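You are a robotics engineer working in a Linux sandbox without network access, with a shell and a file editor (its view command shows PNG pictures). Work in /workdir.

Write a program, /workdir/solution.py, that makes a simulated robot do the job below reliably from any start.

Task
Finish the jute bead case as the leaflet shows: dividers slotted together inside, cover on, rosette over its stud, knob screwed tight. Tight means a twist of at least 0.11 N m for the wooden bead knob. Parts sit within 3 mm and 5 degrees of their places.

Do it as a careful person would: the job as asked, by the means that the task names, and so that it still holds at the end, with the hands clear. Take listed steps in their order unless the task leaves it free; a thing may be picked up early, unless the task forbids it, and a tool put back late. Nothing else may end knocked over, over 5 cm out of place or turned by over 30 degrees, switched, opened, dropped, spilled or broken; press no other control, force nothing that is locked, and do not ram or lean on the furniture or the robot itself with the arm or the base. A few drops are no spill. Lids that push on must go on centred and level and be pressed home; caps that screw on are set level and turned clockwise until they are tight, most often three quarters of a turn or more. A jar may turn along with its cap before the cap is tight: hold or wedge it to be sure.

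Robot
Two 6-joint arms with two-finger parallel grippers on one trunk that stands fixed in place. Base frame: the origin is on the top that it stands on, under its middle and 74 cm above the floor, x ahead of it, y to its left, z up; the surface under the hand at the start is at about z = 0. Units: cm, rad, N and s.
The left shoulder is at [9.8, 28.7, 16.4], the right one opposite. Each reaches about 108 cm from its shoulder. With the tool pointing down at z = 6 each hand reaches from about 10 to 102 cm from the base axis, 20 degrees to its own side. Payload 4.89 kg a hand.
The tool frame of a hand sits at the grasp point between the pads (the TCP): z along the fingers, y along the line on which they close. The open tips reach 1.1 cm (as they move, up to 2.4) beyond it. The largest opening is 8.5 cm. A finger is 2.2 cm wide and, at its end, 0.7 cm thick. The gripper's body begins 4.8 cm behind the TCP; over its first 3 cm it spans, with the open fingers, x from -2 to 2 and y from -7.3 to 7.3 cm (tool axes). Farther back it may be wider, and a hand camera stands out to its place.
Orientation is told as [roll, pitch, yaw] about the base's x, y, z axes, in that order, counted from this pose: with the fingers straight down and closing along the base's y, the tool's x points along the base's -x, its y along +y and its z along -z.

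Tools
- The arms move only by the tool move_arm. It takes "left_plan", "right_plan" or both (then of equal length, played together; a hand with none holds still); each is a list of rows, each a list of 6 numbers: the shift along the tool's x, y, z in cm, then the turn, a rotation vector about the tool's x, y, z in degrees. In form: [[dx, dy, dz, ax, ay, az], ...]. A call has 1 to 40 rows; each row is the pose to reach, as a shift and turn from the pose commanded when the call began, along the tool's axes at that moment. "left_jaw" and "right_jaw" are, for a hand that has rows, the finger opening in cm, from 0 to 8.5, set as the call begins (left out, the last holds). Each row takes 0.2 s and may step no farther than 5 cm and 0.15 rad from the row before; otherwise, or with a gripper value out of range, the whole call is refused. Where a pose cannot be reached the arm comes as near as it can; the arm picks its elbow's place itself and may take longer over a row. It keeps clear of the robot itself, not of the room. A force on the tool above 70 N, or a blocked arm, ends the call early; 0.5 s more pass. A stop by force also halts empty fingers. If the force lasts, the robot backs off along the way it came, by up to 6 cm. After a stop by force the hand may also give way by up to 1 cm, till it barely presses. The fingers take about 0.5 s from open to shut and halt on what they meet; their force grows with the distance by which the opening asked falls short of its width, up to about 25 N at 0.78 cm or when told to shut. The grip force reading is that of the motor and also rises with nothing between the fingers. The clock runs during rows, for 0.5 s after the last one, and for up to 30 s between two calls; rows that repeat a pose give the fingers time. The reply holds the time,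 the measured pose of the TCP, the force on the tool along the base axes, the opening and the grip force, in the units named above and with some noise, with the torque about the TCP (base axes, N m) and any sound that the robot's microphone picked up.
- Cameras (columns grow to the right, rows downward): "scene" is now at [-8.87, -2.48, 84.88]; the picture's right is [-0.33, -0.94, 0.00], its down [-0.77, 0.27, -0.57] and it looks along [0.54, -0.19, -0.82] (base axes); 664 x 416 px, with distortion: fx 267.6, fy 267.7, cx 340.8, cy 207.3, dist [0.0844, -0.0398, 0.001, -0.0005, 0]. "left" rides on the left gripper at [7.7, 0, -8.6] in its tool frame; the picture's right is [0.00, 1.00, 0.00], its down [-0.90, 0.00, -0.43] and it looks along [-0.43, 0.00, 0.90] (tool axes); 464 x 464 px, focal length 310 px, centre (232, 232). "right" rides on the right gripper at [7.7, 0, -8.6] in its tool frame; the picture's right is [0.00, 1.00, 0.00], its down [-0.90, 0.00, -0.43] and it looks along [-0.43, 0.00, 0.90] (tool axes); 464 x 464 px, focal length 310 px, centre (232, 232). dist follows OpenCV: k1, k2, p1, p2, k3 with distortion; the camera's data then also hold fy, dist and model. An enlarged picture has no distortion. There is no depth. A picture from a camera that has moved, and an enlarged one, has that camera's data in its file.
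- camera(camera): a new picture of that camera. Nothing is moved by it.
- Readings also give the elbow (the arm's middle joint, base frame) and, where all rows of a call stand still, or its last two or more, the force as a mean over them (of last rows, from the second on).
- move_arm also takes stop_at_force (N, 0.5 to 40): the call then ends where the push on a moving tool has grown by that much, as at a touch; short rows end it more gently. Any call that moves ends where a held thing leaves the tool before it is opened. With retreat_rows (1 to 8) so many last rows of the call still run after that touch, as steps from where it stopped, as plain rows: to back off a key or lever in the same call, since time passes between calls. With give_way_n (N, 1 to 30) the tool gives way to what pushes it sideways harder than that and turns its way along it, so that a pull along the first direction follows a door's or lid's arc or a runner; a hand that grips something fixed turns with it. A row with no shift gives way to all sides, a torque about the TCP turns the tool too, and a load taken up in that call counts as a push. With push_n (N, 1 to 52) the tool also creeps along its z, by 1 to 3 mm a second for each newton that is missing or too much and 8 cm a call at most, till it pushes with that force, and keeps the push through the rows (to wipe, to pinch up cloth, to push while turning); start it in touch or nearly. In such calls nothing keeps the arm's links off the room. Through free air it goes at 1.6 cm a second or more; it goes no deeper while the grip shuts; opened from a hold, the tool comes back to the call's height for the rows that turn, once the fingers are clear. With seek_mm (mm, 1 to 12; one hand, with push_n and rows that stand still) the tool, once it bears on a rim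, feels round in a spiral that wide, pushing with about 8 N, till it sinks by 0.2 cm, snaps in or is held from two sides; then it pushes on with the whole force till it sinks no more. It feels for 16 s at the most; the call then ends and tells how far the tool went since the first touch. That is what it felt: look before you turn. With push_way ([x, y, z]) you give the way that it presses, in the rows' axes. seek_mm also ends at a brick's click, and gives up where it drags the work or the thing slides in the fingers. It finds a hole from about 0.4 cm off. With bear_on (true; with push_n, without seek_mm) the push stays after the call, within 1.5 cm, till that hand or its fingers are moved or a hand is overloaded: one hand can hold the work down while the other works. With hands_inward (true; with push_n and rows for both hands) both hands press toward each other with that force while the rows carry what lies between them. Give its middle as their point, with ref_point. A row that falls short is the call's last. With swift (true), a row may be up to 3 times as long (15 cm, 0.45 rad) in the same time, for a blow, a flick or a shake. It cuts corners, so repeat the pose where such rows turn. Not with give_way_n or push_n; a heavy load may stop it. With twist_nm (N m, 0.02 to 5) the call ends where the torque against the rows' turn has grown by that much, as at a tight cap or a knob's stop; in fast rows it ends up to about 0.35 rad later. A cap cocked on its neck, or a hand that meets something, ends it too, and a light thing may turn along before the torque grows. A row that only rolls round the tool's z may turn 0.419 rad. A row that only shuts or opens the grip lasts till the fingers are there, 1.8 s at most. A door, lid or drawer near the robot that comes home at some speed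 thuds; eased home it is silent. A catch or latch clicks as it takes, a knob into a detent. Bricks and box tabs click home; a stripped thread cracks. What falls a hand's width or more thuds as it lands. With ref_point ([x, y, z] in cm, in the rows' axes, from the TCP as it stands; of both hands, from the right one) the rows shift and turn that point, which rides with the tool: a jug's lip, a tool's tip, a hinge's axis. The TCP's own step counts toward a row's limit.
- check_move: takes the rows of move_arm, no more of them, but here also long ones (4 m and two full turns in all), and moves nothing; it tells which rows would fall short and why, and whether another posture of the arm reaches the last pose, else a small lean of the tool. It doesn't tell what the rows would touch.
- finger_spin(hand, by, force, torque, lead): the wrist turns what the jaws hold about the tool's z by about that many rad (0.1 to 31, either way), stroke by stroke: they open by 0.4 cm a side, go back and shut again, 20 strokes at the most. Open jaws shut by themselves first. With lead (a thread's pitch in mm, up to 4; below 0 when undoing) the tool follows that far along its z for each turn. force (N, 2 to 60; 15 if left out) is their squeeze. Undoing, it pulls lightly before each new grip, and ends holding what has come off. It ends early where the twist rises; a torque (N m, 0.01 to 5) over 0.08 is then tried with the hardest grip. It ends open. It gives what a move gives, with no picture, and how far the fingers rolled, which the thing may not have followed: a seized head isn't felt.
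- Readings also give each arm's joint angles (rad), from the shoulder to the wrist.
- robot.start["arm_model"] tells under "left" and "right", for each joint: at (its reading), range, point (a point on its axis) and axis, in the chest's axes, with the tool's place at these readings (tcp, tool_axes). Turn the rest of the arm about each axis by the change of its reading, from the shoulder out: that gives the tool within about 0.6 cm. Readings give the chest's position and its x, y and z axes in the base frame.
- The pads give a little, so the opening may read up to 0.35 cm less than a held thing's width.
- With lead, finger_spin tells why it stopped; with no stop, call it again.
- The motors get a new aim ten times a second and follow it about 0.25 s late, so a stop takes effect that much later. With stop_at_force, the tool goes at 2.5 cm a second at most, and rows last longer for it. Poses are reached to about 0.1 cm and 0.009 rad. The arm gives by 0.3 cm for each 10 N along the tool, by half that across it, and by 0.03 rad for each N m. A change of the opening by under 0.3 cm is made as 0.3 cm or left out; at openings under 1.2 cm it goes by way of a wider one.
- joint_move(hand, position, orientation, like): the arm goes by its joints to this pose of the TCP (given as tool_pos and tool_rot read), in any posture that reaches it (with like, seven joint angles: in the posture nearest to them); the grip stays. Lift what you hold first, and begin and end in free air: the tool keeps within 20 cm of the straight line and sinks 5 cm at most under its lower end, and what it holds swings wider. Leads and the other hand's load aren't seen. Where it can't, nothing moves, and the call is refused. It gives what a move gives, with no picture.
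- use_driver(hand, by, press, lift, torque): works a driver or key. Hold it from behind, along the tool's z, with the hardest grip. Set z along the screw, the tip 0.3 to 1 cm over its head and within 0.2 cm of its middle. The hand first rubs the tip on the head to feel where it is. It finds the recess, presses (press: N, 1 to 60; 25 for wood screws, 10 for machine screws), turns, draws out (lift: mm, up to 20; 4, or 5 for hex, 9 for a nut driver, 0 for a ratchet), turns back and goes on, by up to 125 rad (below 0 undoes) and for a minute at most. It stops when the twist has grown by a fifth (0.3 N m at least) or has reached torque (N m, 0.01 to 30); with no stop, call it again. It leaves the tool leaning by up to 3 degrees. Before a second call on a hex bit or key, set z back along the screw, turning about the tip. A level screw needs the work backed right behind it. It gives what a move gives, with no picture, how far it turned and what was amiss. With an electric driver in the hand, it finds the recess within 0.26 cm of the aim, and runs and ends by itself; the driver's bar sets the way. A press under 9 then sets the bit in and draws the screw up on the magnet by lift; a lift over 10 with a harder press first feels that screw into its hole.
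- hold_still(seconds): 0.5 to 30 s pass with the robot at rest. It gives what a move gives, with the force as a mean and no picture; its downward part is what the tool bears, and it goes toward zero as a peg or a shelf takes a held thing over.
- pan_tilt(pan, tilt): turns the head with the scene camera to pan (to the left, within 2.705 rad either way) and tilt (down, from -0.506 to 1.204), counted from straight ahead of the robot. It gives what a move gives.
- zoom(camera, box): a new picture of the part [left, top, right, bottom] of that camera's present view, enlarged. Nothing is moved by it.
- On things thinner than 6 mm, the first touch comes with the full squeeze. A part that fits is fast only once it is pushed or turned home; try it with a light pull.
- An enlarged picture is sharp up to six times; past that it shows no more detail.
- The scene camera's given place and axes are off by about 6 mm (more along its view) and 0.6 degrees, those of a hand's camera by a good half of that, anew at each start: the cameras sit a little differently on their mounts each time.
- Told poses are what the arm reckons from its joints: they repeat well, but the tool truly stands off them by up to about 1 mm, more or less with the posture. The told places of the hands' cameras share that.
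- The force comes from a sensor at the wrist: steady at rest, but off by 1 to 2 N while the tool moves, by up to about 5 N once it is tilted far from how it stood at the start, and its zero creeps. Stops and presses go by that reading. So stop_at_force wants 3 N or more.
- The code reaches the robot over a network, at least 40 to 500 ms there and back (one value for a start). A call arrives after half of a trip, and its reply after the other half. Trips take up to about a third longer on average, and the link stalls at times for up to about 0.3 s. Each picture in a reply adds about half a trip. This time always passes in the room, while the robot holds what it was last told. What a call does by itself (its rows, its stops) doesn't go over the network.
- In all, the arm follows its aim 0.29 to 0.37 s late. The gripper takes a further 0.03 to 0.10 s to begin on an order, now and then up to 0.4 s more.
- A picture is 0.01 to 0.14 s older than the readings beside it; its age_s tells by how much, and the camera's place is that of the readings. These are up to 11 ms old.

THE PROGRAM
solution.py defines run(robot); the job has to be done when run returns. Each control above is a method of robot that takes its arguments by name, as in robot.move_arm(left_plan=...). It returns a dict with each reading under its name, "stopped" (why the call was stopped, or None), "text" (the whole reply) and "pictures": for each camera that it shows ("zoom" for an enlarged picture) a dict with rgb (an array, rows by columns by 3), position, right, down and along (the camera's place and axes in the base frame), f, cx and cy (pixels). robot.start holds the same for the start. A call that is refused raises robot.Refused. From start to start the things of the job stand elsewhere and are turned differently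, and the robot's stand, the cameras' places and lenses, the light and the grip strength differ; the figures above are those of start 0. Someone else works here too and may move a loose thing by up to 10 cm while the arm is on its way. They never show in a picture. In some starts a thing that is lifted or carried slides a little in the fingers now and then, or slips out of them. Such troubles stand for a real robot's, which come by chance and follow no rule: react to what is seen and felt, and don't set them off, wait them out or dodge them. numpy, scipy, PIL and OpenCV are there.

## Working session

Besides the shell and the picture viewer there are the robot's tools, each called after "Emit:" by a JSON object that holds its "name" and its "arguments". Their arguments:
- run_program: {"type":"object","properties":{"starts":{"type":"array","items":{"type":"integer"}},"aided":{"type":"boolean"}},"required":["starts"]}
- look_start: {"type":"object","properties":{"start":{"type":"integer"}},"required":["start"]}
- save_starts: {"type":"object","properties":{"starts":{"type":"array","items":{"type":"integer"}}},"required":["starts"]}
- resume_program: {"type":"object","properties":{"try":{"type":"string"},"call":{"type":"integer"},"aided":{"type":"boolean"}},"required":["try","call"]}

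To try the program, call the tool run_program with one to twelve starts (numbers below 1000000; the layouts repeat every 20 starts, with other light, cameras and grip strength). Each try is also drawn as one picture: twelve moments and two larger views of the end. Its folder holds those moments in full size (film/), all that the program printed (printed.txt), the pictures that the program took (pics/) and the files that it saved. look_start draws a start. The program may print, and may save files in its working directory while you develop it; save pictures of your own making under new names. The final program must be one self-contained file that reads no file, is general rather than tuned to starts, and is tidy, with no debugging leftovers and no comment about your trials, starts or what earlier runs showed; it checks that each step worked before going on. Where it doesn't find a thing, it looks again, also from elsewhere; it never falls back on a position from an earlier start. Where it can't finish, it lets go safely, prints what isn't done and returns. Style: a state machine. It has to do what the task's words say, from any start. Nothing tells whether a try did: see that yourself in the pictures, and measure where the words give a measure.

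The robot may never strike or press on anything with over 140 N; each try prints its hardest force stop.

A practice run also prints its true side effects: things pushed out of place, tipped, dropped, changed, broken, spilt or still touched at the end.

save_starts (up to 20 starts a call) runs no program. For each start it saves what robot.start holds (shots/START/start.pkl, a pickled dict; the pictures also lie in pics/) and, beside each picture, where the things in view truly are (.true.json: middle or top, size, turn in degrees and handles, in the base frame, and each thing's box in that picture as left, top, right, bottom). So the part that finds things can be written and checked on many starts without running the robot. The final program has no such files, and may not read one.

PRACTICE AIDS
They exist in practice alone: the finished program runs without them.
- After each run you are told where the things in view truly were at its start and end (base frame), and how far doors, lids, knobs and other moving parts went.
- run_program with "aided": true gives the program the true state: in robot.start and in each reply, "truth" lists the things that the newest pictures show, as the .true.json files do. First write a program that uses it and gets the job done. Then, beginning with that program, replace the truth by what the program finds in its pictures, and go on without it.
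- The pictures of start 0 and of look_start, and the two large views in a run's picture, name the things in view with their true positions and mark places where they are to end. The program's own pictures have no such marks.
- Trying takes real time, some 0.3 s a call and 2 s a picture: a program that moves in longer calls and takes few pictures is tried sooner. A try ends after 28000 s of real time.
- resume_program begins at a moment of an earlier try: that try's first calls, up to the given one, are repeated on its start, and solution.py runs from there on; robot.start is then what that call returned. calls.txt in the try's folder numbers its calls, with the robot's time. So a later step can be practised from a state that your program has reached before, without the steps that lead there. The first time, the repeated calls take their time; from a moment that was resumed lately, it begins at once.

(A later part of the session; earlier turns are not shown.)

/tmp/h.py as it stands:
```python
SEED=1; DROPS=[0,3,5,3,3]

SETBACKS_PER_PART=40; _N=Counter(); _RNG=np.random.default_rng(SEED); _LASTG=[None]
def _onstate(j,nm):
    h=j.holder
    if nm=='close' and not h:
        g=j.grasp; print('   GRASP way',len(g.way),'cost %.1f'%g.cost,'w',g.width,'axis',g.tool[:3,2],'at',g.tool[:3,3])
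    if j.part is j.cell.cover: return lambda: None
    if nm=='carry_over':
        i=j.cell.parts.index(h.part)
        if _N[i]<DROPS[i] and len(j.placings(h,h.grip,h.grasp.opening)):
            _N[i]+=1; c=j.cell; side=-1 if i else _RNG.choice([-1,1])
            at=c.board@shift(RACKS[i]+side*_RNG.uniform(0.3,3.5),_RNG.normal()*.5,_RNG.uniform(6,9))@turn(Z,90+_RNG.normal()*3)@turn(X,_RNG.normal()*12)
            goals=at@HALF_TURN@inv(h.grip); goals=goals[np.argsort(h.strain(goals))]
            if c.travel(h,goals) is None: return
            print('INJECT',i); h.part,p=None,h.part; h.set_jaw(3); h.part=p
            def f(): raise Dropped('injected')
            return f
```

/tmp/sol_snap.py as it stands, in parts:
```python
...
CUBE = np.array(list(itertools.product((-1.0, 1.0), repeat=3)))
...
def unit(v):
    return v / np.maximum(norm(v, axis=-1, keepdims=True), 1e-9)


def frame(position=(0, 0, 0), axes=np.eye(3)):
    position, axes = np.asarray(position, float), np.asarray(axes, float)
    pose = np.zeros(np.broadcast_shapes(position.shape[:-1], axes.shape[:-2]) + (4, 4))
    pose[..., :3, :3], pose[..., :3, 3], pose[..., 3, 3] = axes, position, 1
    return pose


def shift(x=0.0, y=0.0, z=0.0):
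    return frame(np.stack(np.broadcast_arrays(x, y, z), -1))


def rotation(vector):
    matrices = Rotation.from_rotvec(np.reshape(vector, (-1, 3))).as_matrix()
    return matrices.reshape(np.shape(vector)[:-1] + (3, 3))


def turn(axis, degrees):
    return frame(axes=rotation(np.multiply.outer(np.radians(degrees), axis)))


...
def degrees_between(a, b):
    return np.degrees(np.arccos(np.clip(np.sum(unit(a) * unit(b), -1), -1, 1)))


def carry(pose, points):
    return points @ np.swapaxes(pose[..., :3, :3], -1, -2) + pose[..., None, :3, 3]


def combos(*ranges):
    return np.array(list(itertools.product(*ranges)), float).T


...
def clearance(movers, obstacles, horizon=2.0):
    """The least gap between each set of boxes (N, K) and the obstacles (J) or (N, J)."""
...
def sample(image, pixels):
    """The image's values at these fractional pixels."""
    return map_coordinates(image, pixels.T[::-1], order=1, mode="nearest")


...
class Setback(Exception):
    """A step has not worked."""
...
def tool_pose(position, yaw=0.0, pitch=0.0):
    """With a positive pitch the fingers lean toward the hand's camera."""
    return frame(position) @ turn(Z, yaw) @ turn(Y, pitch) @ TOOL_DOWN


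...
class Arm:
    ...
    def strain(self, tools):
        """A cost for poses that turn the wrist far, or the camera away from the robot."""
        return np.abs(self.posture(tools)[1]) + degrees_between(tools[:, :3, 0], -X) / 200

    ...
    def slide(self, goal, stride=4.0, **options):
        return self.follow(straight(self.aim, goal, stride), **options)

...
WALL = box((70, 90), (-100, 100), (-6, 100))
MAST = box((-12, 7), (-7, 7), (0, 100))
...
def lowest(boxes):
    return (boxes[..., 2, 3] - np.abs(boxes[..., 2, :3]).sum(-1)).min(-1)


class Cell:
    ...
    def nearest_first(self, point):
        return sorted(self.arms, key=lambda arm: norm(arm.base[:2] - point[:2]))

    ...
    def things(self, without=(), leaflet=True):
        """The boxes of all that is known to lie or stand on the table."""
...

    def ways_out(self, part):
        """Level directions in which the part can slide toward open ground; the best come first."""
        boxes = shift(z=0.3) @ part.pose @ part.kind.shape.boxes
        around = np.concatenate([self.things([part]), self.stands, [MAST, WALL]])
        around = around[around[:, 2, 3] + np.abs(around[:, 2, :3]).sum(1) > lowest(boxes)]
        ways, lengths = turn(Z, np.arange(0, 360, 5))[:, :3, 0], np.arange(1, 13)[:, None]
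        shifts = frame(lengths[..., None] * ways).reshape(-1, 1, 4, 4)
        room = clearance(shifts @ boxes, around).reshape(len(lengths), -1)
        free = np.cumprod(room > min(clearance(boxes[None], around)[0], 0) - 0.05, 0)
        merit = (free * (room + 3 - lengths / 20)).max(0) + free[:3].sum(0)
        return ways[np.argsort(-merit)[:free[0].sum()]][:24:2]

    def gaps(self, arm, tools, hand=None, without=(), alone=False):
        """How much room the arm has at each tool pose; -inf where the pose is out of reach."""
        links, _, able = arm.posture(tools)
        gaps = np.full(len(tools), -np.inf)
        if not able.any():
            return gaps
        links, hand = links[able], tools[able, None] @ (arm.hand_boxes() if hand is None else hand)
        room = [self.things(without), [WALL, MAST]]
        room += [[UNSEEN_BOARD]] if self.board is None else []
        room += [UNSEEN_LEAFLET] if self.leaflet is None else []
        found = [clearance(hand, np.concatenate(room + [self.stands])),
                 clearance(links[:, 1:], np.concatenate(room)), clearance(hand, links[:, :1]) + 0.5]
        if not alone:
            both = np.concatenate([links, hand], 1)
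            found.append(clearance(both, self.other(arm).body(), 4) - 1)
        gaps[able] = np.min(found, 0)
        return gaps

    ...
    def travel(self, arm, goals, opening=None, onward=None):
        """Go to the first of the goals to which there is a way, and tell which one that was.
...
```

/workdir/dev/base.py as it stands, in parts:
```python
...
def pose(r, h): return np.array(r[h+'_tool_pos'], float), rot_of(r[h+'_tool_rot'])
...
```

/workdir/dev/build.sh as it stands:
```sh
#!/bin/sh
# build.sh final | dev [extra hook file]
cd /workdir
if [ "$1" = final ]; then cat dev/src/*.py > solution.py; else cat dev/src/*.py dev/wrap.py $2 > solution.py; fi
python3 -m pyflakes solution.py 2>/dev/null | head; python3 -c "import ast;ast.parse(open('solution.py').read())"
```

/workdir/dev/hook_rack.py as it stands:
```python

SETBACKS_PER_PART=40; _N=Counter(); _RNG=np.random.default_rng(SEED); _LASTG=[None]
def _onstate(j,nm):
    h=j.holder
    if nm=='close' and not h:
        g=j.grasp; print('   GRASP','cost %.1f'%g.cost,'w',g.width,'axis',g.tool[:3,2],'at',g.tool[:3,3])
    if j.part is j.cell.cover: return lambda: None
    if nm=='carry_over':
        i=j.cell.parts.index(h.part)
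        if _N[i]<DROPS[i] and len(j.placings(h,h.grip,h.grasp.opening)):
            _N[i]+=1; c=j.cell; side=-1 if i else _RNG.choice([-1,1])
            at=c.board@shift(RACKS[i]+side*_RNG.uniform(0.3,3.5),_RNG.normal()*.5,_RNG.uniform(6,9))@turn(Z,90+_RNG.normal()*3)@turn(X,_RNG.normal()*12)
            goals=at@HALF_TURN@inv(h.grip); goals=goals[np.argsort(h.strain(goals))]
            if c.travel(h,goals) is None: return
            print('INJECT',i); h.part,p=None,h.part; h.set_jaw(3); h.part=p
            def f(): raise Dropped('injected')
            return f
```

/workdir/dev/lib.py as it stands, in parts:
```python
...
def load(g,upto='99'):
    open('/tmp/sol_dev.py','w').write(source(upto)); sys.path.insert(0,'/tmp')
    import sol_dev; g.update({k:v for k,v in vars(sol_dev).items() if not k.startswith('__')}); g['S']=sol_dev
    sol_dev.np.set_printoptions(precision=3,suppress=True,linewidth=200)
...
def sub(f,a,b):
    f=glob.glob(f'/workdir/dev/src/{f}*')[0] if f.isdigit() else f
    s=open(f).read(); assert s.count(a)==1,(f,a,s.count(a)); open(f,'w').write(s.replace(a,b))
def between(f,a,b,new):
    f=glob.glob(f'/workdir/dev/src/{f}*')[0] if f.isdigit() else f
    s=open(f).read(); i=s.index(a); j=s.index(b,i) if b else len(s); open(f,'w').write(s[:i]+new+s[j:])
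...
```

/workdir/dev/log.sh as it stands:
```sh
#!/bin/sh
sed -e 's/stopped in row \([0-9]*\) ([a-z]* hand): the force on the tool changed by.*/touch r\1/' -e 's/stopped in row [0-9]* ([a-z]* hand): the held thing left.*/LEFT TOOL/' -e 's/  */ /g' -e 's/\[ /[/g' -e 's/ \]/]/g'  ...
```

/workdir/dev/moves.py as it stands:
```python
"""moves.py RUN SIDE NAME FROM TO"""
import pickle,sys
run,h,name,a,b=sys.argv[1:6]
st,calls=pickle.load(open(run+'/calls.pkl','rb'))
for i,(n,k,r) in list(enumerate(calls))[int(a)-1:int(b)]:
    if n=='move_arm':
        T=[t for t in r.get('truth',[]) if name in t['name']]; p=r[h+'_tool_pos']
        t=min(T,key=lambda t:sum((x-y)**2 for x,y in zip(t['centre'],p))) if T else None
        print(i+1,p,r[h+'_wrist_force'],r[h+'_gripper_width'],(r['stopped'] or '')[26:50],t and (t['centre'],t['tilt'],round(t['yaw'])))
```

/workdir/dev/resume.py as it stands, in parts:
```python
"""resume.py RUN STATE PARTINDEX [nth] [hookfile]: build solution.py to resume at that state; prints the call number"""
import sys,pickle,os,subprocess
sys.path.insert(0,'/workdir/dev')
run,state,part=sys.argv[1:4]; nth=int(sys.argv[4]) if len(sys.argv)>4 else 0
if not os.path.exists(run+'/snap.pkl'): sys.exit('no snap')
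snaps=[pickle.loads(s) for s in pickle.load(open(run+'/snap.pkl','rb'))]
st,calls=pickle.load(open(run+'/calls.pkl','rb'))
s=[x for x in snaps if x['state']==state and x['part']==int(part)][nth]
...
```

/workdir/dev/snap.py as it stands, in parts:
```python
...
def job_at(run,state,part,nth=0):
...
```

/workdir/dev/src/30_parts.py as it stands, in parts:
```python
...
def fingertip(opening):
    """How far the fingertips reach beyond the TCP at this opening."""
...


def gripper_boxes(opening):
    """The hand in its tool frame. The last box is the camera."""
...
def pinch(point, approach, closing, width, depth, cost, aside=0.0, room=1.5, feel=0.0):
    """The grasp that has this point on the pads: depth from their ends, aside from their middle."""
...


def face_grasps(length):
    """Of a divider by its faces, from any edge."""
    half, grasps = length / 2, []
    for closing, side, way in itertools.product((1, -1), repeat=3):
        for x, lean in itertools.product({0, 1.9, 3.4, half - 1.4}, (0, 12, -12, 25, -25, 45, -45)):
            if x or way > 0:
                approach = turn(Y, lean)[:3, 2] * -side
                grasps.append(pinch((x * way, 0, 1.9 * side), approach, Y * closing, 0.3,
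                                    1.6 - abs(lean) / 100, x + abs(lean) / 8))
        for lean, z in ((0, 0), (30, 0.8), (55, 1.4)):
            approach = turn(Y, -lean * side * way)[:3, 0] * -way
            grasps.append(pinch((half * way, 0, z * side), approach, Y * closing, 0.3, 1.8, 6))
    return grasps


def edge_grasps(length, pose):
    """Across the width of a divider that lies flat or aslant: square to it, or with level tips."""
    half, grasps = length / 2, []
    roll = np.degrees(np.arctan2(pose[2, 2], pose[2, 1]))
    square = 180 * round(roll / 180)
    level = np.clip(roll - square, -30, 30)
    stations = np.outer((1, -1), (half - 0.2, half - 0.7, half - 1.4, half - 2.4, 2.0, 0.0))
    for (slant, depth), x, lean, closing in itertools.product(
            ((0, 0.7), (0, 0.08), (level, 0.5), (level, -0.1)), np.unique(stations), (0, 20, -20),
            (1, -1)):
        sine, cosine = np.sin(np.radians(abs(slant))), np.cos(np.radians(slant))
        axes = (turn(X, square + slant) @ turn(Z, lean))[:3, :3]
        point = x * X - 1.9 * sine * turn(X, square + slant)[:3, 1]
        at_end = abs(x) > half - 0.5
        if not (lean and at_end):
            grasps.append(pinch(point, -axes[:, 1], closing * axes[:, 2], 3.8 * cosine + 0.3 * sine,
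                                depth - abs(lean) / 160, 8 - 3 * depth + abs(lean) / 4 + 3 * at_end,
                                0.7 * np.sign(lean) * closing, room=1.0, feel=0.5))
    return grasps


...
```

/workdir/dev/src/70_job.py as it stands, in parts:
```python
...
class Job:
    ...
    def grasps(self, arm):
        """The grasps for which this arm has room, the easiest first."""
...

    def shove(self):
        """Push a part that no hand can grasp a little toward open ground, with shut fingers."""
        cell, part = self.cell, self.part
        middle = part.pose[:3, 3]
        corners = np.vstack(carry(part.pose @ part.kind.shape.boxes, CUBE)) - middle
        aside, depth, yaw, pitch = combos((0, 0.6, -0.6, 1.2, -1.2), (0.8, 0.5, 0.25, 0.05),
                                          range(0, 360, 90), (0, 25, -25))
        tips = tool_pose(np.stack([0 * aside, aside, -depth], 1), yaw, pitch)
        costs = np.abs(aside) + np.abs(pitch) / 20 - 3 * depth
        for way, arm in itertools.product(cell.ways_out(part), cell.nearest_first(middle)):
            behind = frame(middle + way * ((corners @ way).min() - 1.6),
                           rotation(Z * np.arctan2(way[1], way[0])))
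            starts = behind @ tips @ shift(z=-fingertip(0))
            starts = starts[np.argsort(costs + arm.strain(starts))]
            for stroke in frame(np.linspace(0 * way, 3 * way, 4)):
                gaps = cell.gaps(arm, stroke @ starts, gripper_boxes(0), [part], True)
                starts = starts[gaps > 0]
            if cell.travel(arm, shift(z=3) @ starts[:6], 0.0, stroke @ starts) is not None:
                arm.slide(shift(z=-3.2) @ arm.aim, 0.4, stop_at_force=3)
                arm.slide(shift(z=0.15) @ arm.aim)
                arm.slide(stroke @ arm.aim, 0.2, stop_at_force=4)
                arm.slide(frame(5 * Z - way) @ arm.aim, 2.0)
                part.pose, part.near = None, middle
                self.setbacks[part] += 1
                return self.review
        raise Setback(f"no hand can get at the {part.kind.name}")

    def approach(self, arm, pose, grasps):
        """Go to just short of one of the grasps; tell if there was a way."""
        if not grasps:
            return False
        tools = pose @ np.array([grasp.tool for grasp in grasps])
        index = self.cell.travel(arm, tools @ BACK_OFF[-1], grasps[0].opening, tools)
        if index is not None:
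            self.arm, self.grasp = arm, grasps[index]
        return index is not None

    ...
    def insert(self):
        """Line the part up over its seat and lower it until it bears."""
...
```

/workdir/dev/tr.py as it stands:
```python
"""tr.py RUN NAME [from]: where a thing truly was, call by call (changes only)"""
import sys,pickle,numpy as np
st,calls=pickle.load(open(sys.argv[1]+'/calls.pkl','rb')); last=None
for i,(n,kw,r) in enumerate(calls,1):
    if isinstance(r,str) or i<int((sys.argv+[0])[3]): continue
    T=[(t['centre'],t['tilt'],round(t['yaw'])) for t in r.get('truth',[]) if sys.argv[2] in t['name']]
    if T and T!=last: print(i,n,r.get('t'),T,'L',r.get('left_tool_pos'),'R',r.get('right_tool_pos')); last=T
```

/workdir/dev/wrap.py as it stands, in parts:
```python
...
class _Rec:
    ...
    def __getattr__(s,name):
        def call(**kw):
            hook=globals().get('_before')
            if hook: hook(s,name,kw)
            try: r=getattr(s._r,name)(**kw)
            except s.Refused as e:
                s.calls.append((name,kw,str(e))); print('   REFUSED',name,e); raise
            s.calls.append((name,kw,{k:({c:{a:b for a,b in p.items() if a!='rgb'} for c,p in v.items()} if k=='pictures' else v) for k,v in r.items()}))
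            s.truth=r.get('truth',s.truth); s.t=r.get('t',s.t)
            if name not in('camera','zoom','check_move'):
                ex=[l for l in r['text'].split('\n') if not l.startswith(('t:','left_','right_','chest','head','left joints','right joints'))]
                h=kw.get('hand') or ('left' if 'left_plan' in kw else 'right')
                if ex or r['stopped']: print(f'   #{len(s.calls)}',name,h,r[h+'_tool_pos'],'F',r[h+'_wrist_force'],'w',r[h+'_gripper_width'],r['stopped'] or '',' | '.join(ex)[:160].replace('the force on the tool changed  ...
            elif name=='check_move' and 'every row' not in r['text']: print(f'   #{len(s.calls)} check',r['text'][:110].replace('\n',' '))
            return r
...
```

```bash
cd /workdir && (echo 'SEED=1; DROPS=[0,3,5,3,3]'; cat dev/hook_rack.py; echo 'SETBACKS_PER_PART=16') > /tmp/h.py; python3 dev/resume.py runs/034_start47 reach 1 0 /tmp/h.py
cat > dev/brief.sh <<'E'
#!/bin/sh
W=200 dev/log.sh $1 | grep -v ' spot \| measure \| check \| review \| close ' | sed 's/ f[0-9]* / /;s/sup \([0-9.]*\) st [0-9.]* \[[^]]*\]\/\[[^]]*\] sc [0-9]*/\1/;s/Setback: injected//;s/grounded //' | grep . | cut -c1-130
E
chmod +x dev/brief.sh
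```

```text
resume runs/034_start47 call 73 (offset 0 )
```

Emit:
{"name": "resume_program", "arguments": {"try": "034_start47", "call": 73, "aided": true}}

```text
start 47: the program ran to its end; ended at 757 s after 359 calls; force stops 1, the hardest at 70 N; side effects: none; picture: runs/038_start47/film.png
truly, at the start (base frame, cm): long card divider middle [32.5, 9.0, 2.8], turned 0.0 degrees; long card divider middle [32.5, 14.5, 2.8], turned 0.0 degrees; short card divider middle [32.5, 20.0, 2.8], turned 0.0 degrees; short card divider middle [32.5, 25.5, 2.8], turned 0.0 degrees; short card divider middle [32.5, 31.0, 2.8], turned 0.0 degrees; bead case cover middle [38.1, -23.9, 3.2], turned -81.0 degrees; pierced rosette middle [21.8, -36.6, 1.4], turned 131.0 degrees; wooden bead knob middle [40.2, -46.0, 1.1], turned -177.0 degrees; bead case leaflet middle [59.9, 6.0, 13.3], turned -94.0 degrees; jute bead case middle [32.5, -4.5, 3.5], turned -90.0 degrees; project board middle [32.5, -4.5, 1.4], turned -90.0 degrees
truly, at the end (base frame, cm): long card divider middle [34.3, -4.5, 3.3], turned -90.0 degrees; long card divider middle [32.3, 10.4, 1.9], turned 0.0 degrees; short card divider middle [32.5, 19.9, 2.8], turned 0.0 degrees; short card divider middle [32.5, 25.4, 2.8], turned 0.0 degrees; short card divider middle [32.5, 30.9, 2.8], turned 0.0 degrees; bead case cover middle [38.1, -24.0, 3.2], turned -81.0 degrees; pierced rosette middle [21.8, -36.6, 1.4], turned 131.0 degrees; wooden bead knob middle [40.2, -46.0, 1.1], turned -177.0 degrees; jute bead case middle [32.5, -4.5, 3.5], turned -90.0 degrees; bead case leaflet middle [59.9, 6.0, 13.3], turned -94.0 degrees
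setbacks 17 |    #359 move_arm left [35.97, 35.65, 32.95] F [-0.1, -0.5, -0.2] w 4.56  stops so far: 1, the hardest at 70 N
```

```bash
cd /workdir && dev/brief.sh runs/038_start47 | grep -v 'stops so far' | head -60
```

```text
[reach] [close]  GRASP cost 0.0 w 0.3 axis [-0. -0. -1.] at [0. 0. 2.72]
[carry_over] INJECT 1
 #27 long x2 1.19 [32.27 13.03 1.9] tilt 62.6 yaw -179.9 ERR [-0.03 0.03 0.] T 62 yaw 0
[reach] [close]  GRASP cost 8.3 w 3.511346628048186 axis [-0. -0.89 -0.46] at [-6.7 1.36 0.7]
 #32 left [38.96, 13.04, 3.07] F [0.5, -0.1, 0.3] w 4.51 touch r12
Setback: the fingers did not get hold of the long divider
 #41 long x2 1.13 [32.29 13.13 1.9] tilt 61.9 yaw 180.0 ERR [-0.01 0.03 0.] T 61 yaw 0
[reach] [close]  GRASP cost 8.3 w 3.494430352230009 axis [-0. -0.88 -0.47] at [-6.7 1.33 0.71]
 #46 left [38.96, 13.1, 3.08] F [0.1, 0.6, 0.6] w 4.49 touch r12
Setback: the long divider slipped out of the left hand
 #65 long x2 1.20 [32.34 12.81 1.8] tilt 67.3 yaw 178.7 ERR [0.04 0.11 0.] T 67 yaw -1
[reach] [close]  GRASP cost 8.3 w 3.6210821059341827 axis [-0. -0.92 -0.39] at [-6.7 1.53 0.64]
 #70 left [39.02, 12.58, 3.03] F [0.1, -0.3, 0.4] w 4.68 touch r11
 #72 left [39.02, 12.55, 7.54] F [-0.2, 0.0, -0.2] w 2.59 LEFT TOOL
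Setback: the long divider slipped out of the left hand
 #89 long x2 1.18 [32.37 12.29 1.71] tilt 71.6 yaw 177.1 ERR [-0.03 -0.01 0.01] T 71 yaw -3
[reach] [close]  GRASP cost 8.3 w 3.700975247089385 axis [-0. -0.95 -0.32] at [-6.7 1.69 0.56]
 #94 left [39.09, 11.9, 3.05] F [0.3, 0.1, 0.3] w 4.68 touch r12
 #96 left [39.12, 11.93, 6.01] F [-0.1, 0.1, 0.0] w 2.68 LEFT TOOL
Setback: the long divider slipped out of the left hand
 #113 long x2 1.23 [32.34 12.05 1.67] tilt 69.3 yaw 176.6 ERR [-0.06 0.05 -0.03] T 69 yaw -4
[reach] [close]  GRASP cost 8.3 w 3.660840375241564 axis [-0. -0.94 -0.35] at [-6.7 1.6 0.61]
 #118 left [39.02, 11.64, 3.04] F [0.2, -0.2, 0.7] w 4.68 touch r12
 #120 left [38.99, 11.62, 6.45] F [0.1, 0.0, -0.6] w 2.64 LEFT TOOL
Setback: the long divider slipped out of the left hand
 #137 long x2 1.16 [32.37 12.11 1.7] tilt 71.4 yaw -4.1 ERR [-0.03 0.01 0.] T 71 yaw -4
[reach] [close]  GRASP cost 8.3 w 3.697436288986648 axis [-0. 0.95 -0.32] at [6.7 -1.68 0.57]
 #142 left [39.12, 11.61, 3.04] F [-0.1, -0.3, 0.7] w 4.72 touch r12
 #143 left [39.14, 11.74, 3.77] F [0.5, 0.7, 5.5] w 2.64 stopped in row 1 (left hand): the force on the tool passed its limit at 7
Setback: the fingers did not get hold of the long divider
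 #151 long x2 1.19 [32.23 12.2 1.71] tilt 72.7 yaw -5.0 ERR [0.03 0. 0.01] T 73 yaw -5
[close]  GRASP cost 8.3 w 3.717179342667316 axis [-0. 0.95 -0.3] at [-6.7 -1.73 0.54]
[carry_over]  #179 right [32.82, 13.04, 9.89] F [-0.4, 0.0, -0.2] w 0.0 LEFT TOOL
Setback: the long divider slipped out of the right hand
 #203 long x2 1.27 [32.88 13.84 2.15] tilt 89.4 yaw -1.1 ERR [-0.02 0.04 -0.05] T 90 yaw 179
[close]  GRASP cost 5.9 w 3.8 axis [-0. 1. -0.] at [6.7 -1.57 0.]
INJECT 1
 #251 long x2 1.22 [32.25 10.5 1.89] tilt 65.8 yaw 0.0 ERR [0.05 0. -0.01] T 62 yaw 0
[close]  GRASP cost 8.3 w 3.588043312445226 axis [-0. -0.91 -0.41] at [6.7 1.47 0.66]
 #256 left [38.91, 10.49, 3.07] F [0.0, -0.7, 0.6] w 4.56 touch r11
Setback: the fingers did not get hold of the long divider
 #265 long x2 1.14 [32.13 10.53 1.89] tilt 62.6 yaw 0.1 ERR [-0.07 0.03 -0.01] T 62 yaw 0
[close]  GRASP cost 8.3 w 3.5124804847462365 axis [-0. -0.89 -0.46] at [6.7 1.36 0.7]
 #270 left [38.84, 10.46, 3.05] F [0.3, -0.5, 0.6] w 4.63 touch r12
Setback: the fingers did not get hold of the long divider
 #279 long x2 1.11 [32.14 10.42 1.9] tilt 64.2 yaw 0.1 ERR [-0.06 0.02 0.] T 61 yaw 0
[close]  GRASP cost 8.3 w 3.5514363592894633 axis [-0. -0.9 -0.44] at [6.7 1.41 0.68]
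 #284 left [38.81, 10.37, 3.08] F [-0.2, -0.5, 1.0] w 4.51 touch r11
Setback: the fingers did not get hold of the long divider
 #293 long x2 1.07 [32.13 10.39 1.91] tilt 65.3 yaw 0.2 ERR [-0.07 -0.01 0.01] T 61 yaw 0
[close]  GRASP cost 8.3 w 3.5788287643883097 axis [-0. -0.91 -0.42] at [6.7 1.46 0.67]
Setback: the fingers did not get hold of the long divider
 #307 long x2 1.15 [32.1 10.45 1.93] tilt 61.8 yaw 0.1 ERR [-0.1 0.05 0.03] T 61 yaw 0
[close]  GRASP cost 8.3 w 3.491784048889767 axis [-0. -0.88 -0.47] at [6.7 1.33 0.71]
 #312 left [38.82, 10.41, 3.06] F [-0.1, -0.5, 0.8] w 4.56 touch r11
Setback: the fingers did not get hold of the long divider
 #321 long x2 1.11 [32.11 10.43 1.92] tilt 63.4 yaw 0.2 ERR [-0.09 0.03 0.02] T 61 yaw 0
[close]  GRASP cost 8.3 w 3.532964892631929 axis [-0. -0.89 -0.45] at [6.7 1.39 0.69]
Setback: the fingers did not get hold of the long divider
 #335 long x2 1.07 [32.15 10.42 1.9] tilt 65.5 yaw 0.1 ERR [-0.05 0.02 0.] T 61 yaw 0
```

```bash
cd /workdir && for r in "32 34" "46 48" "70 72" "94 96" "118 120" "142 144" "156 160" "256 258"; do python3 dev/moves.py runs/038_start47 left long $r | cut -c1-120; done;  python3 dev/moves.py runs/038_start47 right long 166 180 | cut -c1-120; W=170 dev/log.sh runs/038_start47 | grep '#1[67][0-9]'
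```

```text
32 [38.96, 13.04, 3.07] [0.5, -0.1, 0.3] 4.51 nd): the force on the to ([32.3, 13.0, 1.9], 62, 0)
33 [39.02, 13.02, 3.26] [-1.2, -1.4, 5.2] 2.4  ([32.3, 12.9, 2.4], 38, 0)
34 [39.02, 13.02, 3.27] [0.3, 0.6, -0.3] 4.49  ([32.3, 13.1, 1.9], 61, 0)
46 [38.96, 13.1, 3.08] [0.1, 0.6, 0.6] 4.49 nd): the force on the to ([32.3, 13.0, 1.9], 61, 0)
47 [39.01, 12.94, 3.38] [-0.5, -2.7, 7.7] 2.59  ([32.3, 12.9, 2.3], 44, 0)
48 [38.96, 13.06, 9.08] [0.0, 0.0, -0.2] 2.48  ([32.3, 12.7, 1.8], 67, -1)
70 [39.02, 12.58, 3.03] [0.1, -0.3, 0.4] 4.68 nd): the force on the to ([32.3, 12.7, 1.8], 67, -1)
71 [39.07, 12.66, 3.6] [-3.7, 2.9, 15.8] 2.83  ([32.4, 12.6, 1.9], 60, -2)
72 [39.02, 12.55, 7.54] [-0.2, 0.0, -0.2] 2.59 d): the held thing left  ([32.4, 12.3, 1.7], 71, -3)
94 [39.09, 11.9, 3.05] [0.3, 0.1, 0.3] 4.68 nd): the force on the to ([32.4, 12.3, 1.7], 71, -3)
95 [39.12, 11.96, 3.56] [-3.0, 2.5, 15.2] 2.92  ([32.4, 12.1, 1.7], 66, -4)
96 [39.12, 11.93, 6.01] [-0.1, 0.1, 0.0] 2.68 d): the held thing left  ([32.4, 12.0, 1.7], 69, -4)
118 [39.02, 11.64, 3.04] [0.2, -0.2, 0.7] 4.68 nd): the force on the to ([32.4, 12.0, 1.7], 69, -3)
119 [39.09, 11.69, 3.52] [-2.6, 6.3, 14.2] 3.04  ([32.4, 12.1, 1.8], 64, -5)
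120 [38.99, 11.62, 6.45] [0.1, 0.0, -0.6] 2.64 d): the held thing left  ([32.4, 12.1, 1.7], 69, -4)
142 [39.12, 11.61, 3.04] [-0.1, -0.3, 0.7] 4.72 nd): the force on the to ([32.4, 12.1, 1.7], 71, -4)
143 [39.14, 11.74, 3.77] [0.5, 0.7, 5.5] 2.64 d): the force on the too ([32.3, 12.2, 2.0], 59, -7)
144 [39.09, 11.79, 3.9] [0.0, -0.3, -0.5] 4.72  ([32.2, 12.2, 1.7], 73, -5)
156 [25.62, 12.79, 3.12] [0.2, 0.0, 0.2] 4.72  ([32.2, 12.2, 1.7], 73, -5)
157 [25.62, 12.82, 3.22] [-0.8, 0.2, 3.3] 3.64  ([32.2, 12.2, 1.7], 72, -5)
158 [25.6, 12.85, 9.01] [0.4, -0.3, -0.3] 3.64  ([32.2, 12.2, 7.5], 73, -5)
160 [25.6, 12.84, 9.0] [0.2, 0.2, -0.1] 3.64  ([32.2, 12.2, 7.5], 73, -5)
256 [38.91, 10.49, 3.07] [0.0, -0.7, 0.6] 4.56 nd): the force on the to ([32.2, 10.5, 1.9], 62, 0)
257 [38.93, 10.54, 3.24] [-0.5, 2.1, 5.5] 2.56  ([32.2, 10.7, 2.4], 41, -1)
258 [38.92, 10.54, 3.25] [-0.5, -0.2, 0.2] 4.63  ([32.2, 10.5, 1.9], 62, 0)
166 [36.0, -35.74, 32.98] [-0.9, 0.5, -0.8] 8.52  ([22.0, 0.1, 14.0], 36, -150)
168 [24.17, -4.02, 20.13] [-1.4, -1.7, -2.5] 1.84  ([22.0, 0.1, 14.0], 36, -150)
171 [23.58, -2.89, 18.56] [-1.8, -1.2, -1.4] 1.84  ([22.0, 0.1, 14.0], 36, -150)
172 [22.73, -1.31, 16.11] [-1.4, -1.4, -1.0] 1.84  ([22.0, 0.1, 14.0], 36, -150)
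173 [22.73, -1.31, 16.11] [-1.0, -1.3, -1.1] 0.29  ([22.0, 0.1, 14.0], 36, -150)
174 [22.73, -1.31, 16.1] [-1.2, -1.4, -1.1] 0.29  ([22.0, 0.1, 14.0], 36, -150)
175 [22.72, -1.3, 16.1] [-1.2, -1.1, -1.0] 0.29  ([22.0, 0.1, 14.0], 36, -150)
177 [22.73, -1.31, 16.1] [-1.2, -1.3, -1.1] 0.29  ([22.0, 0.1, 14.0], 36, -150)
179 [32.82, 13.04, 9.89] [-0.4, 0.0, -0.2] 0.0 and): the held thing lef ([32.9, 13.8, 2.5], 38, -180)
180 [32.82, 13.04, 9.89] [-0.7, 0.0, 0.0] 1.8  ([32.9, 13.8, 2.2], 90, 179)
[carry_over] [hand_over]  #160 right [36.0, -35.73, 32.98] F [-0.8, 0.4, -0.9] w 8.52 stops so far: 1, the hardest at 70 N
 #161 check left hand would fall short: row 16, 17, 18 (row 16: joint 6 at its end (1 is at the shoulder); short by 0.2 cm
 #163 left [36.01, 35.59, 33.02] F [-0.6, 0.0, -0.4] w 3.64 stops so far: 1, the hardest at 70 N
 #164 check left hand would fall short: row 15, 16, 17, 18 (row 15: joint 6 at its end (1 is at the shoulder); short by 0.
 #166 left [27.35, 4.1, 15.02] F [-0.1, 0.5, 0.4] w 3.64 stops so far: 1, the hardest at 70 N
 #168 right [24.17, -4.02, 20.13] F [-1.4, -1.7, -2.5] w 1.84 stops so far: 1, the hardest at 70 N
[close]  #170 f27 close long x2 sup 1.03 st 0.00 [52 20]/[67 33] sc 52 [21.96 0.07 13.91] tilt 35.7 yaw -150.0 ERR [-0.04 -0.03 -0.09] T 36 yaw -150
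 #171 right [23.58, -2.89, 18.56] F [-1.8, -1.2, -1.4] w 1.84 stops so far: 1, the hardest at 70 N
 #172 right [22.73, -1.31, 16.11] F [-1.4, -1.4, -1.0] w 1.84 stops so far: 1, the hardest at 70 N
 #173 right [22.73, -1.31, 16.11] F [-1.0, -1.3, -1.1] w 0.29 stops so far: 1, the hardest at 70 N
 #174 left [27.35, 4.1, 15.01] F [0.0, 0.7, 0.4] w 4.75 stops so far: 1, the hardest at 70 N
 #175 left [24.36, 9.24, 23.09] F [0.0, 0.3, 0.1] w 4.75 stops so far: 1, the hardest at 70 N
 #177 left [36.07, 35.64, 33.13] F [0.0, -0.4, -0.3] w 4.75 stops so far: 1, the hardest at 70 N
[carry_over]  #179 right [32.82, 13.04, 9.89] F [-0.4, 0.0, -0.2] w 0.0 LEFT TOOL
```

```bash
cd /workdir && python3 - <<'E'
import sys; sys.path.insert(0,'dev')
from lib import sub,between
sub('30',"np.clip(roll - square, -30, 30)","np.clip(roll - square, -7, 7)")
sub('30','''Across the width of a divider that lies flat or aslant: square to it, or with level tips.''','''Across the width of a divider that lies about flat: square to it, or with level tips.''')
between('30',"        sine, cosine = np.sin(np.radians(abs(slant)))","    return grasps",'''        rolled, at_end = turn(X, square + slant), abs(x) > half - 0.5
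        point = x * X - 1.9 * np.sin(np.radians(abs(slant))) * rolled[:3, 1]
        _, up, across = (rolled @ turn(Z, lean))[:3, :3].T
        if not (lean and at_end) and (depth > 0 or abs(level) < 7):
            grasps.append(pinch(point, -up, closing * across, 3.8, depth - abs(lean) / 160,
                                8 - 3 * depth + abs(lean) / 4 + 3 * at_end,
                                0.7 * np.sign(lean) * closing, room=1.0, feel=0.5))
''')
between('50',"    def ways_out(","    def gaps(",'''    def ways_out(self, part):
        """Level shifts by which the part can slide to open ground; the best come first."""
        boxes = shift(z=0.3) @ part.pose @ part.kind.shape.boxes @ np.diag([1, 1, 0.85, 1])
        around = np.concatenate([self.things([part]), self.stands, [MAST, WALL]])
        around = around[around[:, 2, 3] + np.abs(around[:, 2, :3]).sum(1) > lowest(boxes)]
        ways = turn(Z, np.arange(0, 360, 5))[:, :3, :3] @ unit(part.pose[:3, 0] * (1, 1, 0) + 1e-6 * X)
        lengths = np.arange(1, 16)[:, None]
        shifts = frame(lengths[..., None] * ways).reshape(-1, 1, 4, 4)
        room = clearance(shifts @ boxes, around, 1.5).reshape(len(lengths), -1)
        free = np.cumprod(room > min(clearance(boxes[None], around)[0], 0) - 0.05, 0)
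        merit = free * (room + 3 - np.abs(lengths - 2) / 30)
        best = np.argsort(-merit.max(0))[:free[1].sum()][:24:2]
        return (ways * lengths[merit.argmax(0)])[best]

''')
between('70',"    def shove(","    def approach(",'''    def shove(self):
        """Push a part that no hand can grasp toward open ground, with shut fingers."""
        cell, part = self.cell, self.part
        middle = part.pose[:3, 3]
        corners = np.vstack(carry(part.pose @ part.kind.shape.boxes, CUBE)) - middle
        aside, depth, yaw, pitch = combos((0, 0.6, -0.6, 1.2, -1.2), (0.8, 0.5, 0.25, 0.05),
                                          range(0, 360, 90), (0, 25, -25))
        tips = tool_pose(np.stack([0 * aside, aside, -depth], 1), yaw, pitch)
        costs = np.abs(aside) + np.abs(pitch) / 20 - 3 * depth
        for longest, out, arm in itertools.product((16, 3), cell.ways_out(part),
                                                   cell.nearest_first(middle)):
            way = unit(out)
            behind = frame(middle + way * ((corners @ way).min() - 1.7),
                           rotation(Z * np.arctan2(way[1], way[0])))
            starts = behind @ tips @ shift(z=-fingertip(0))
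            starts = starts[np.argsort(costs + arm.strain(starts))]
            for stroke in frame(np.outer(np.arange(min(norm(out) + 1, longest) + 0.5), way)):
                gaps = cell.gaps(arm, stroke @ starts, gripper_boxes(0), [part], True)
                starts = starts[gaps > 0]
            if cell.travel(arm, shift(z=3) @ starts[:6], 0.0, stroke @ starts) is not None:
                arm.slide(shift(z=-3.2) @ arm.aim, 0.4, stop_at_force=3)
                arm.slide(shift(z=0.12) @ arm.aim)
                arm.slide(stroke @ arm.aim, 0.4, stop_at_force=4)
                arm.slide(frame(-0.5 * way) @ arm.aim)
                arm.slide(shift(z=6) @ arm.aim, 2.0)
                part.pose, part.near = None, middle + out
                self.setbacks[part] += 1
                return self.review
        raise Setback(f"no hand can get at the {part.kind.name}")

''')
E
cat > dev/rest2.py <<'E'
import sys,time,pickle,io,contextlib; sys.path.insert(0,'/workdir/dev')
import snap,rest,numpy as np
from collections import Counter
np.set_printoptions(precision=1,suppress=True)
m,j=snap.job_at('runs/026_start36','reach',4,1); c=j.cell
home=[m.tool_pose((36,0.85*a.base[1],33)) for a in c.arms]
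for where in ('rack','way'):
    for k in (0,1,2,4):
        rest.sample(m,j,k,0,where); P=pickle.load(open(f'/tmp/rest_{where}{k}.pkl','rb')); n=Counter(); ex=[]; t=time.time()
        for p in P:
            for a,h in zip(c.arms,home): a.tool=a.aim=h
            j.part.pose=p; g=next((g for a in c.nearest_first(p[:3,3]) for g in j.grasps(a)),None)
            if g: n['face' if g.width<1 else 'edge']+=1; continue
            l=np.linalg.inv(c.board)@p; d='(%.1f %.1f z%.1f roll%.0f pitch%.0f yaw%.0f)'%(*l[:3,3],np.degrees(np.arcsin(abs(l[2,2]))),np.degrees(np.arcsin(abs(l[2,0]))),np.degrees(np.arctan2(l[1,0],l[0,0]))%180)
            L=[]; sl=m.Arm.slide
            def rec(a,goal,*x,**o): L.append((goal-a.aim)[:3,3]); a.tool=a.aim=goal
            m.Arm.slide=rec
            try:
                with contextlib.redirect_stdout(io.StringIO()): j.shove()
                out=j.part.near-p[:3,3]; full=np.linalg.norm(L[2])>np.linalg.norm(out); ang=m.degrees_between(out,p[:3,0]); ang=min(ang,180-ang)
                key=('full' if full else 'part')+('' if ang<12 else '-skew'); n[key]+=1
                if key!='full' or np.linalg.norm(out)<5: ex.append(d+key+str(out@c.board[:3,:2]))
            except m.Setback: n['none']+=1; ex.append(d+'none')
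            m.Arm.slide=sl
        print(where,k,dict(n),'%.1fs'%((time.time()-t)/60),*ex[:4],sep=' ')
E
python3 dev/rest2.py
```

```text
rack 0 {'edge': 41, 'full-skew': 3, 'full': 16} 0.4s (16.1 0.7 z2.2 roll0 pitch0 yaw84)full-skew[-1.43 -1.4 ] (16.2 -0.5 z2.2 roll0 pitch0 yaw93)full-skew[-1.08  1.68] (11.7 -0.3 z1.8 roll23 pitch0 yaw92)full[-0.17 -3.  ] (16.2 0.5 z2.2 roll0 pitch0 yaw92)full-skew[-1.21  1.59]
rack 1 {'edge': 48, 'full': 12} 0.2s
rack 2 {'edge': 36, 'full': 23, 'full-skew': 1} 0.3s (27.1 -0.6 z2.2 roll0 pitch0 yaw94)full-skew[-0.98  1.74]
rack 4 {'edge': 44, 'part-skew': 1, 'full': 12, 'none': 2, 'full-skew': 1} 0.3s (36.8 -1.1 z1.9 roll27 pitch0 yaw90)part-skew[2.83 2.83] (39.6 -0.4 z0.8 roll19 pitch1 yaw88)none (36.4 -0.7 z2.2 roll32 pitch2 yaw87)full-skew[2.97 0.39] (40.0 1.5 z0.7 roll17 pitch0 yaw91)none
way 0 {'edge': 59, 'full': 1} 0.0s
way 1 {'edge': 59, 'full': 1} 0.0s
way 2 {'edge': 59, 'full': 1} 0.0s
way 4 {'edge': 56, 'full': 1, 'full-skew': 2, 'none': 1} 0.1s (12.4 -2.9 z2.0 roll26 pitch2 yaw86)full-skew[-0.81 -1.83] (-2.2 -2.4 z5.4 roll0 pitch0 yaw173)none (24.5 5.7 z1.7 roll20 pitch0 yaw141)full-skew[1.6  3.67]
```

```bash
cd /workdir && python3 - <<'E'
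import sys; sys.path.insert(0,'dev')
from lib import sub,between
sub('70','''            behind = frame(middle + way * ((corners @ way).min() - 1.7),
''','''            rear = corners[np.argsort(corners @ way)[:4]]
            behind = frame(middle + way * (rear[0] @ way - 1.7) + Z * rear[:, 2].mean(),
''')
sub('dev/wrap.py',"'left joints','right joints'","'left joints','right joints','stops so far'")
sub('dev/hook_rack.py',"'w',g.width","'w %.1f'%g.width")
E
(echo 'SEED=1; DROPS=[0,3,5,3,3]'; cat dev/hook_rack.py; echo 'SETBACKS_PER_PART=16') > /tmp/h.py; python3 dev/resume.py runs/034_start47 reach 1 0 /tmp/h.py
```

```text
resume runs/034_start47 call 73 (offset 0 )
```

Emit:
{"name": "resume_program", "arguments": {"try": "034_start47", "call": 73, "aided": true}}

```text
start 47: the program ran to its end; ended at 1120 s after 561 calls; force stops 0; side effects: none; picture: runs/039_start47/film.png
truly, at the start (base frame, cm): long card divider middle [32.5, 9.0, 2.8], turned 0.0 degrees; long card divider middle [32.5, 14.5, 2.8], turned 0.0 degrees; short card divider middle [32.5, 20.0, 2.8], turned 0.0 degrees; short card divider middle [32.5, 25.5, 2.8], turned 0.0 degrees; short card divider middle [32.5, 31.0, 2.8], turned 0.0 degrees; bead case cover middle [38.1, -23.9, 3.2], turned -81.0 degrees; pierced rosette middle [21.8, -36.6, 1.4], turned 131.0 degrees; wooden bead knob middle [40.2, -46.0, 1.1], turned -177.0 degrees; bead case leaflet middle [59.9, 6.0, 13.3], turned -94.0 degrees; jute bead case middle [32.5, -4.5, 3.5], turned -90.0 degrees; project board middle [32.5, -4.5, 1.4], turned -90.0 degrees
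truly, at the end (base frame, cm): long card divider middle [31.1, -4.4, 3.3], turned -86.0 degrees; long card divider middle [24.4, 11.4, 1.5], turned -176.0 degrees; short card divider middle [27.8, 19.9, 2.8], turned 4.0 degrees; short card divider middle [27.4, 25.3, 2.8], turned 4.0 degrees; short card divider middle [27.1, 30.8, 2.8], turned 4.0 degrees; bead case cover middle [36.3, -23.5, 3.2], turned -76.0 degrees; pierced rosette middle [20.9, -37.4, 1.4], turned 135.0 degrees; wooden bead knob middle [40.2, -46.0, 1.1], turned -177.0 degrees; jute bead case middle [29.4, -4.6, 3.5], turned -86.0 degrees; bead case leaflet middle [59.9, 6.0, 13.3], turned -94.0 degrees
setbacks 3 | Not done: long divider, short divider, short divider, short divider, cover, rosette, knob.
```

```bash
cd /workdir && dev/brief.sh runs/039_start47 | head -30; python3 dev/moves.py runs/039_start47 left long 28 36 | cut -c1-120;  python3 dev/tr.py runs/039_start47 jute | cut -c1-60 | head -5
```

```text
[reach] [close]  GRASP cost 0.0 w 0.3 axis [-0. -0. -1.] at [0. 0. 2.72]
[carry_over] INJECT 1
 #27 long x2 1.21 [32.23 13.1 1.93] tilt 61.7 yaw -179.9 ERR [0.03 -0. 0.03] T 61 yaw 0
[reach] [shove]  #32 left [35.92, 11.86, 3.43] F [0.4, 0.0, -0.1] w 0.0 touch r16
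 #51 long x2 1.19 [27.3 11.74 1.48] tilt 75.0 yaw -179.9 ERR [0.1 0.04 -0.02] T 74 yaw 0
[close]  GRASP cost 9.5 w 3.8 axis [-0. -0.99 -0.12] at [7.2 1.53 0.19]
[carry_over] INJECT 1
 #118 long x2 1.17 [32.99 11.09 1.74] tilt 68.3 yaw 0.3 ERR [0.09 -0.01 0.04] T 68 yaw -180
 #122 left [42.11, 11.11, 3.25] F [-0.2, 0.0, 0.8] w 0.0 touch r10
 #124 left [39.36, 11.14, 3.42] F [-0.3, -0.2, 0.1] w 0.0 touch r9
 #149 long x2 1.05 [30.38 11.64 1.49] tilt 78.8 yaw 0.2 ERR [-0.02 -0.06 -0.01] T 74 yaw -180
[reach] [shove]  #154 left [38.31, 11.72, 3.41] F [-0.5, 0.1, 0.3] w 0.0 touch r5
 #179 long x2 1.18 [29.38 11.66 1.48] tilt 76.3 yaw -179.7 ERR [-0.02 0.06 -0.02] T 74 yaw -179
 #189 left [37.37, 12.33, 3.51] F [-0.3, 0.0, -0.1] w 0.0 touch r5
 #214 long x2 1.16 [29. 11.68 1.42] tilt 76.1 yaw 1.3 ERR [-0. 0.08 -0.08] T 74 yaw -179
[reach] [shove]  #219 left [37.44, 11.84, 3.44] F [-0.5, 0.0, 0.1] w 0.0 touch r4
 #244 long x2 1.21 [28.6 11.64 1.57] tilt 75.6 yaw -178.9 ERR [0. 0.04 0.07] T 74 yaw -179
 #256 left [37.74, 11.82, 3.26] F [-0.3, -0.4, 0.4] w 0.0 touch r10
 #258 left [37.03, 11.8, 3.37] F [-0.3, -0.9, -0.1] w 0.0 touch r4
 #282 long x2 1.23 [28.27 11.6 1.53] tilt 75.6 yaw -178.4 ERR [-0.03 -0. 0.03] T 74 yaw -178
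 #294 left [37.4, 11.82, 3.27] F [-0.1, -0.2, 0.6] w 0.0 touch r10
 #296 left [36.7, 11.82, 3.35] F [-0.1, -0.4, 0.0] w 0.0 touch r4
 #321 long x2 1.24 [28. 11.58 1.57] tilt 75.1 yaw -178.0 ERR [0. 0.08 0.07] T 74 yaw -178
 #326 left [37.08, 11.8, 3.28] F [-0.5, 0.0, 0.0] w 0.0 touch r10
 #328 left [36.44, 11.77, 3.38] F [-0.4, -0.4, 0.0] w 0.0 touch r4
 #355 long x2 1.18 [27.59 11.53 1.58] tilt 74.4 yaw 2.2 ERR [-0.01 0.03 0.08] T 74 yaw -178
[reach] [shove]  #360 left [36.04, 11.8, 3.42] F [-0.6, -0.5, -0.1] w 0.0 touch r4
 #384 long x2 1.04 [27.32 11.46 1.39] tilt 80.9 yaw -177.9 ERR [0.02 -0.04 -0.11] T 74 yaw -177
 #394 left [35.42, 12.37, 3.46] F [-0.6, -0.4, 0.6] w 0.0 touch r5
 #419 long x2 1.12 [27.13 11.55 1.39] tilt 76.2 yaw 3.1 ERR [-0.07 0.05 -0.11] T 74 yaw -177
29 [41.32, 11.87, 6.5] [0.1, -0.3, -0.1] 0.0  ([32.2, 13.1, 1.9], 61, 0)
30 [41.33, 11.85, 3.3] [0.6, -0.3, 0.2] 0.0  ([32.2, 13.1, 1.9], 61, 0)
31 [41.32, 11.86, 3.42] [0.0, -0.2, 0.3] 0.0  ([32.2, 13.1, 1.9], 61, 0)
32 [35.92, 11.86, 3.43] [0.4, 0.0, -0.1] 0.0 nd): the force on the to ([27.2, 11.7, 1.5], 74, 0)
33 [36.45, 11.86, 3.39] [-0.2, 0.1, 0.1] 0.0  ([27.2, 11.7, 1.5], 74, 0)
34 [36.42, 11.85, 9.44] [0.1, -0.4, -0.2] 0.0  ([27.2, 11.7, 1.5], 74, 0)
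1 check_move None [([32.5, -4.5, 3.5], 0, -90)] L None R Non
32 move_arm 189.6 [([32.4, -4.5, 3.5], 0, -90)] L [35.92, 11
124 move_arm 337.5 [([32.3, -4.5, 3.5], 0, -90)] L [39.36, 1
154 move_arm 392.6 [([32.0, -4.6, 3.5], 0, -89)] L [38.31, 1
189 move_arm 452.4 [([31.7, -4.6, 3.5], 0, -89)] L [37.37, 1
```

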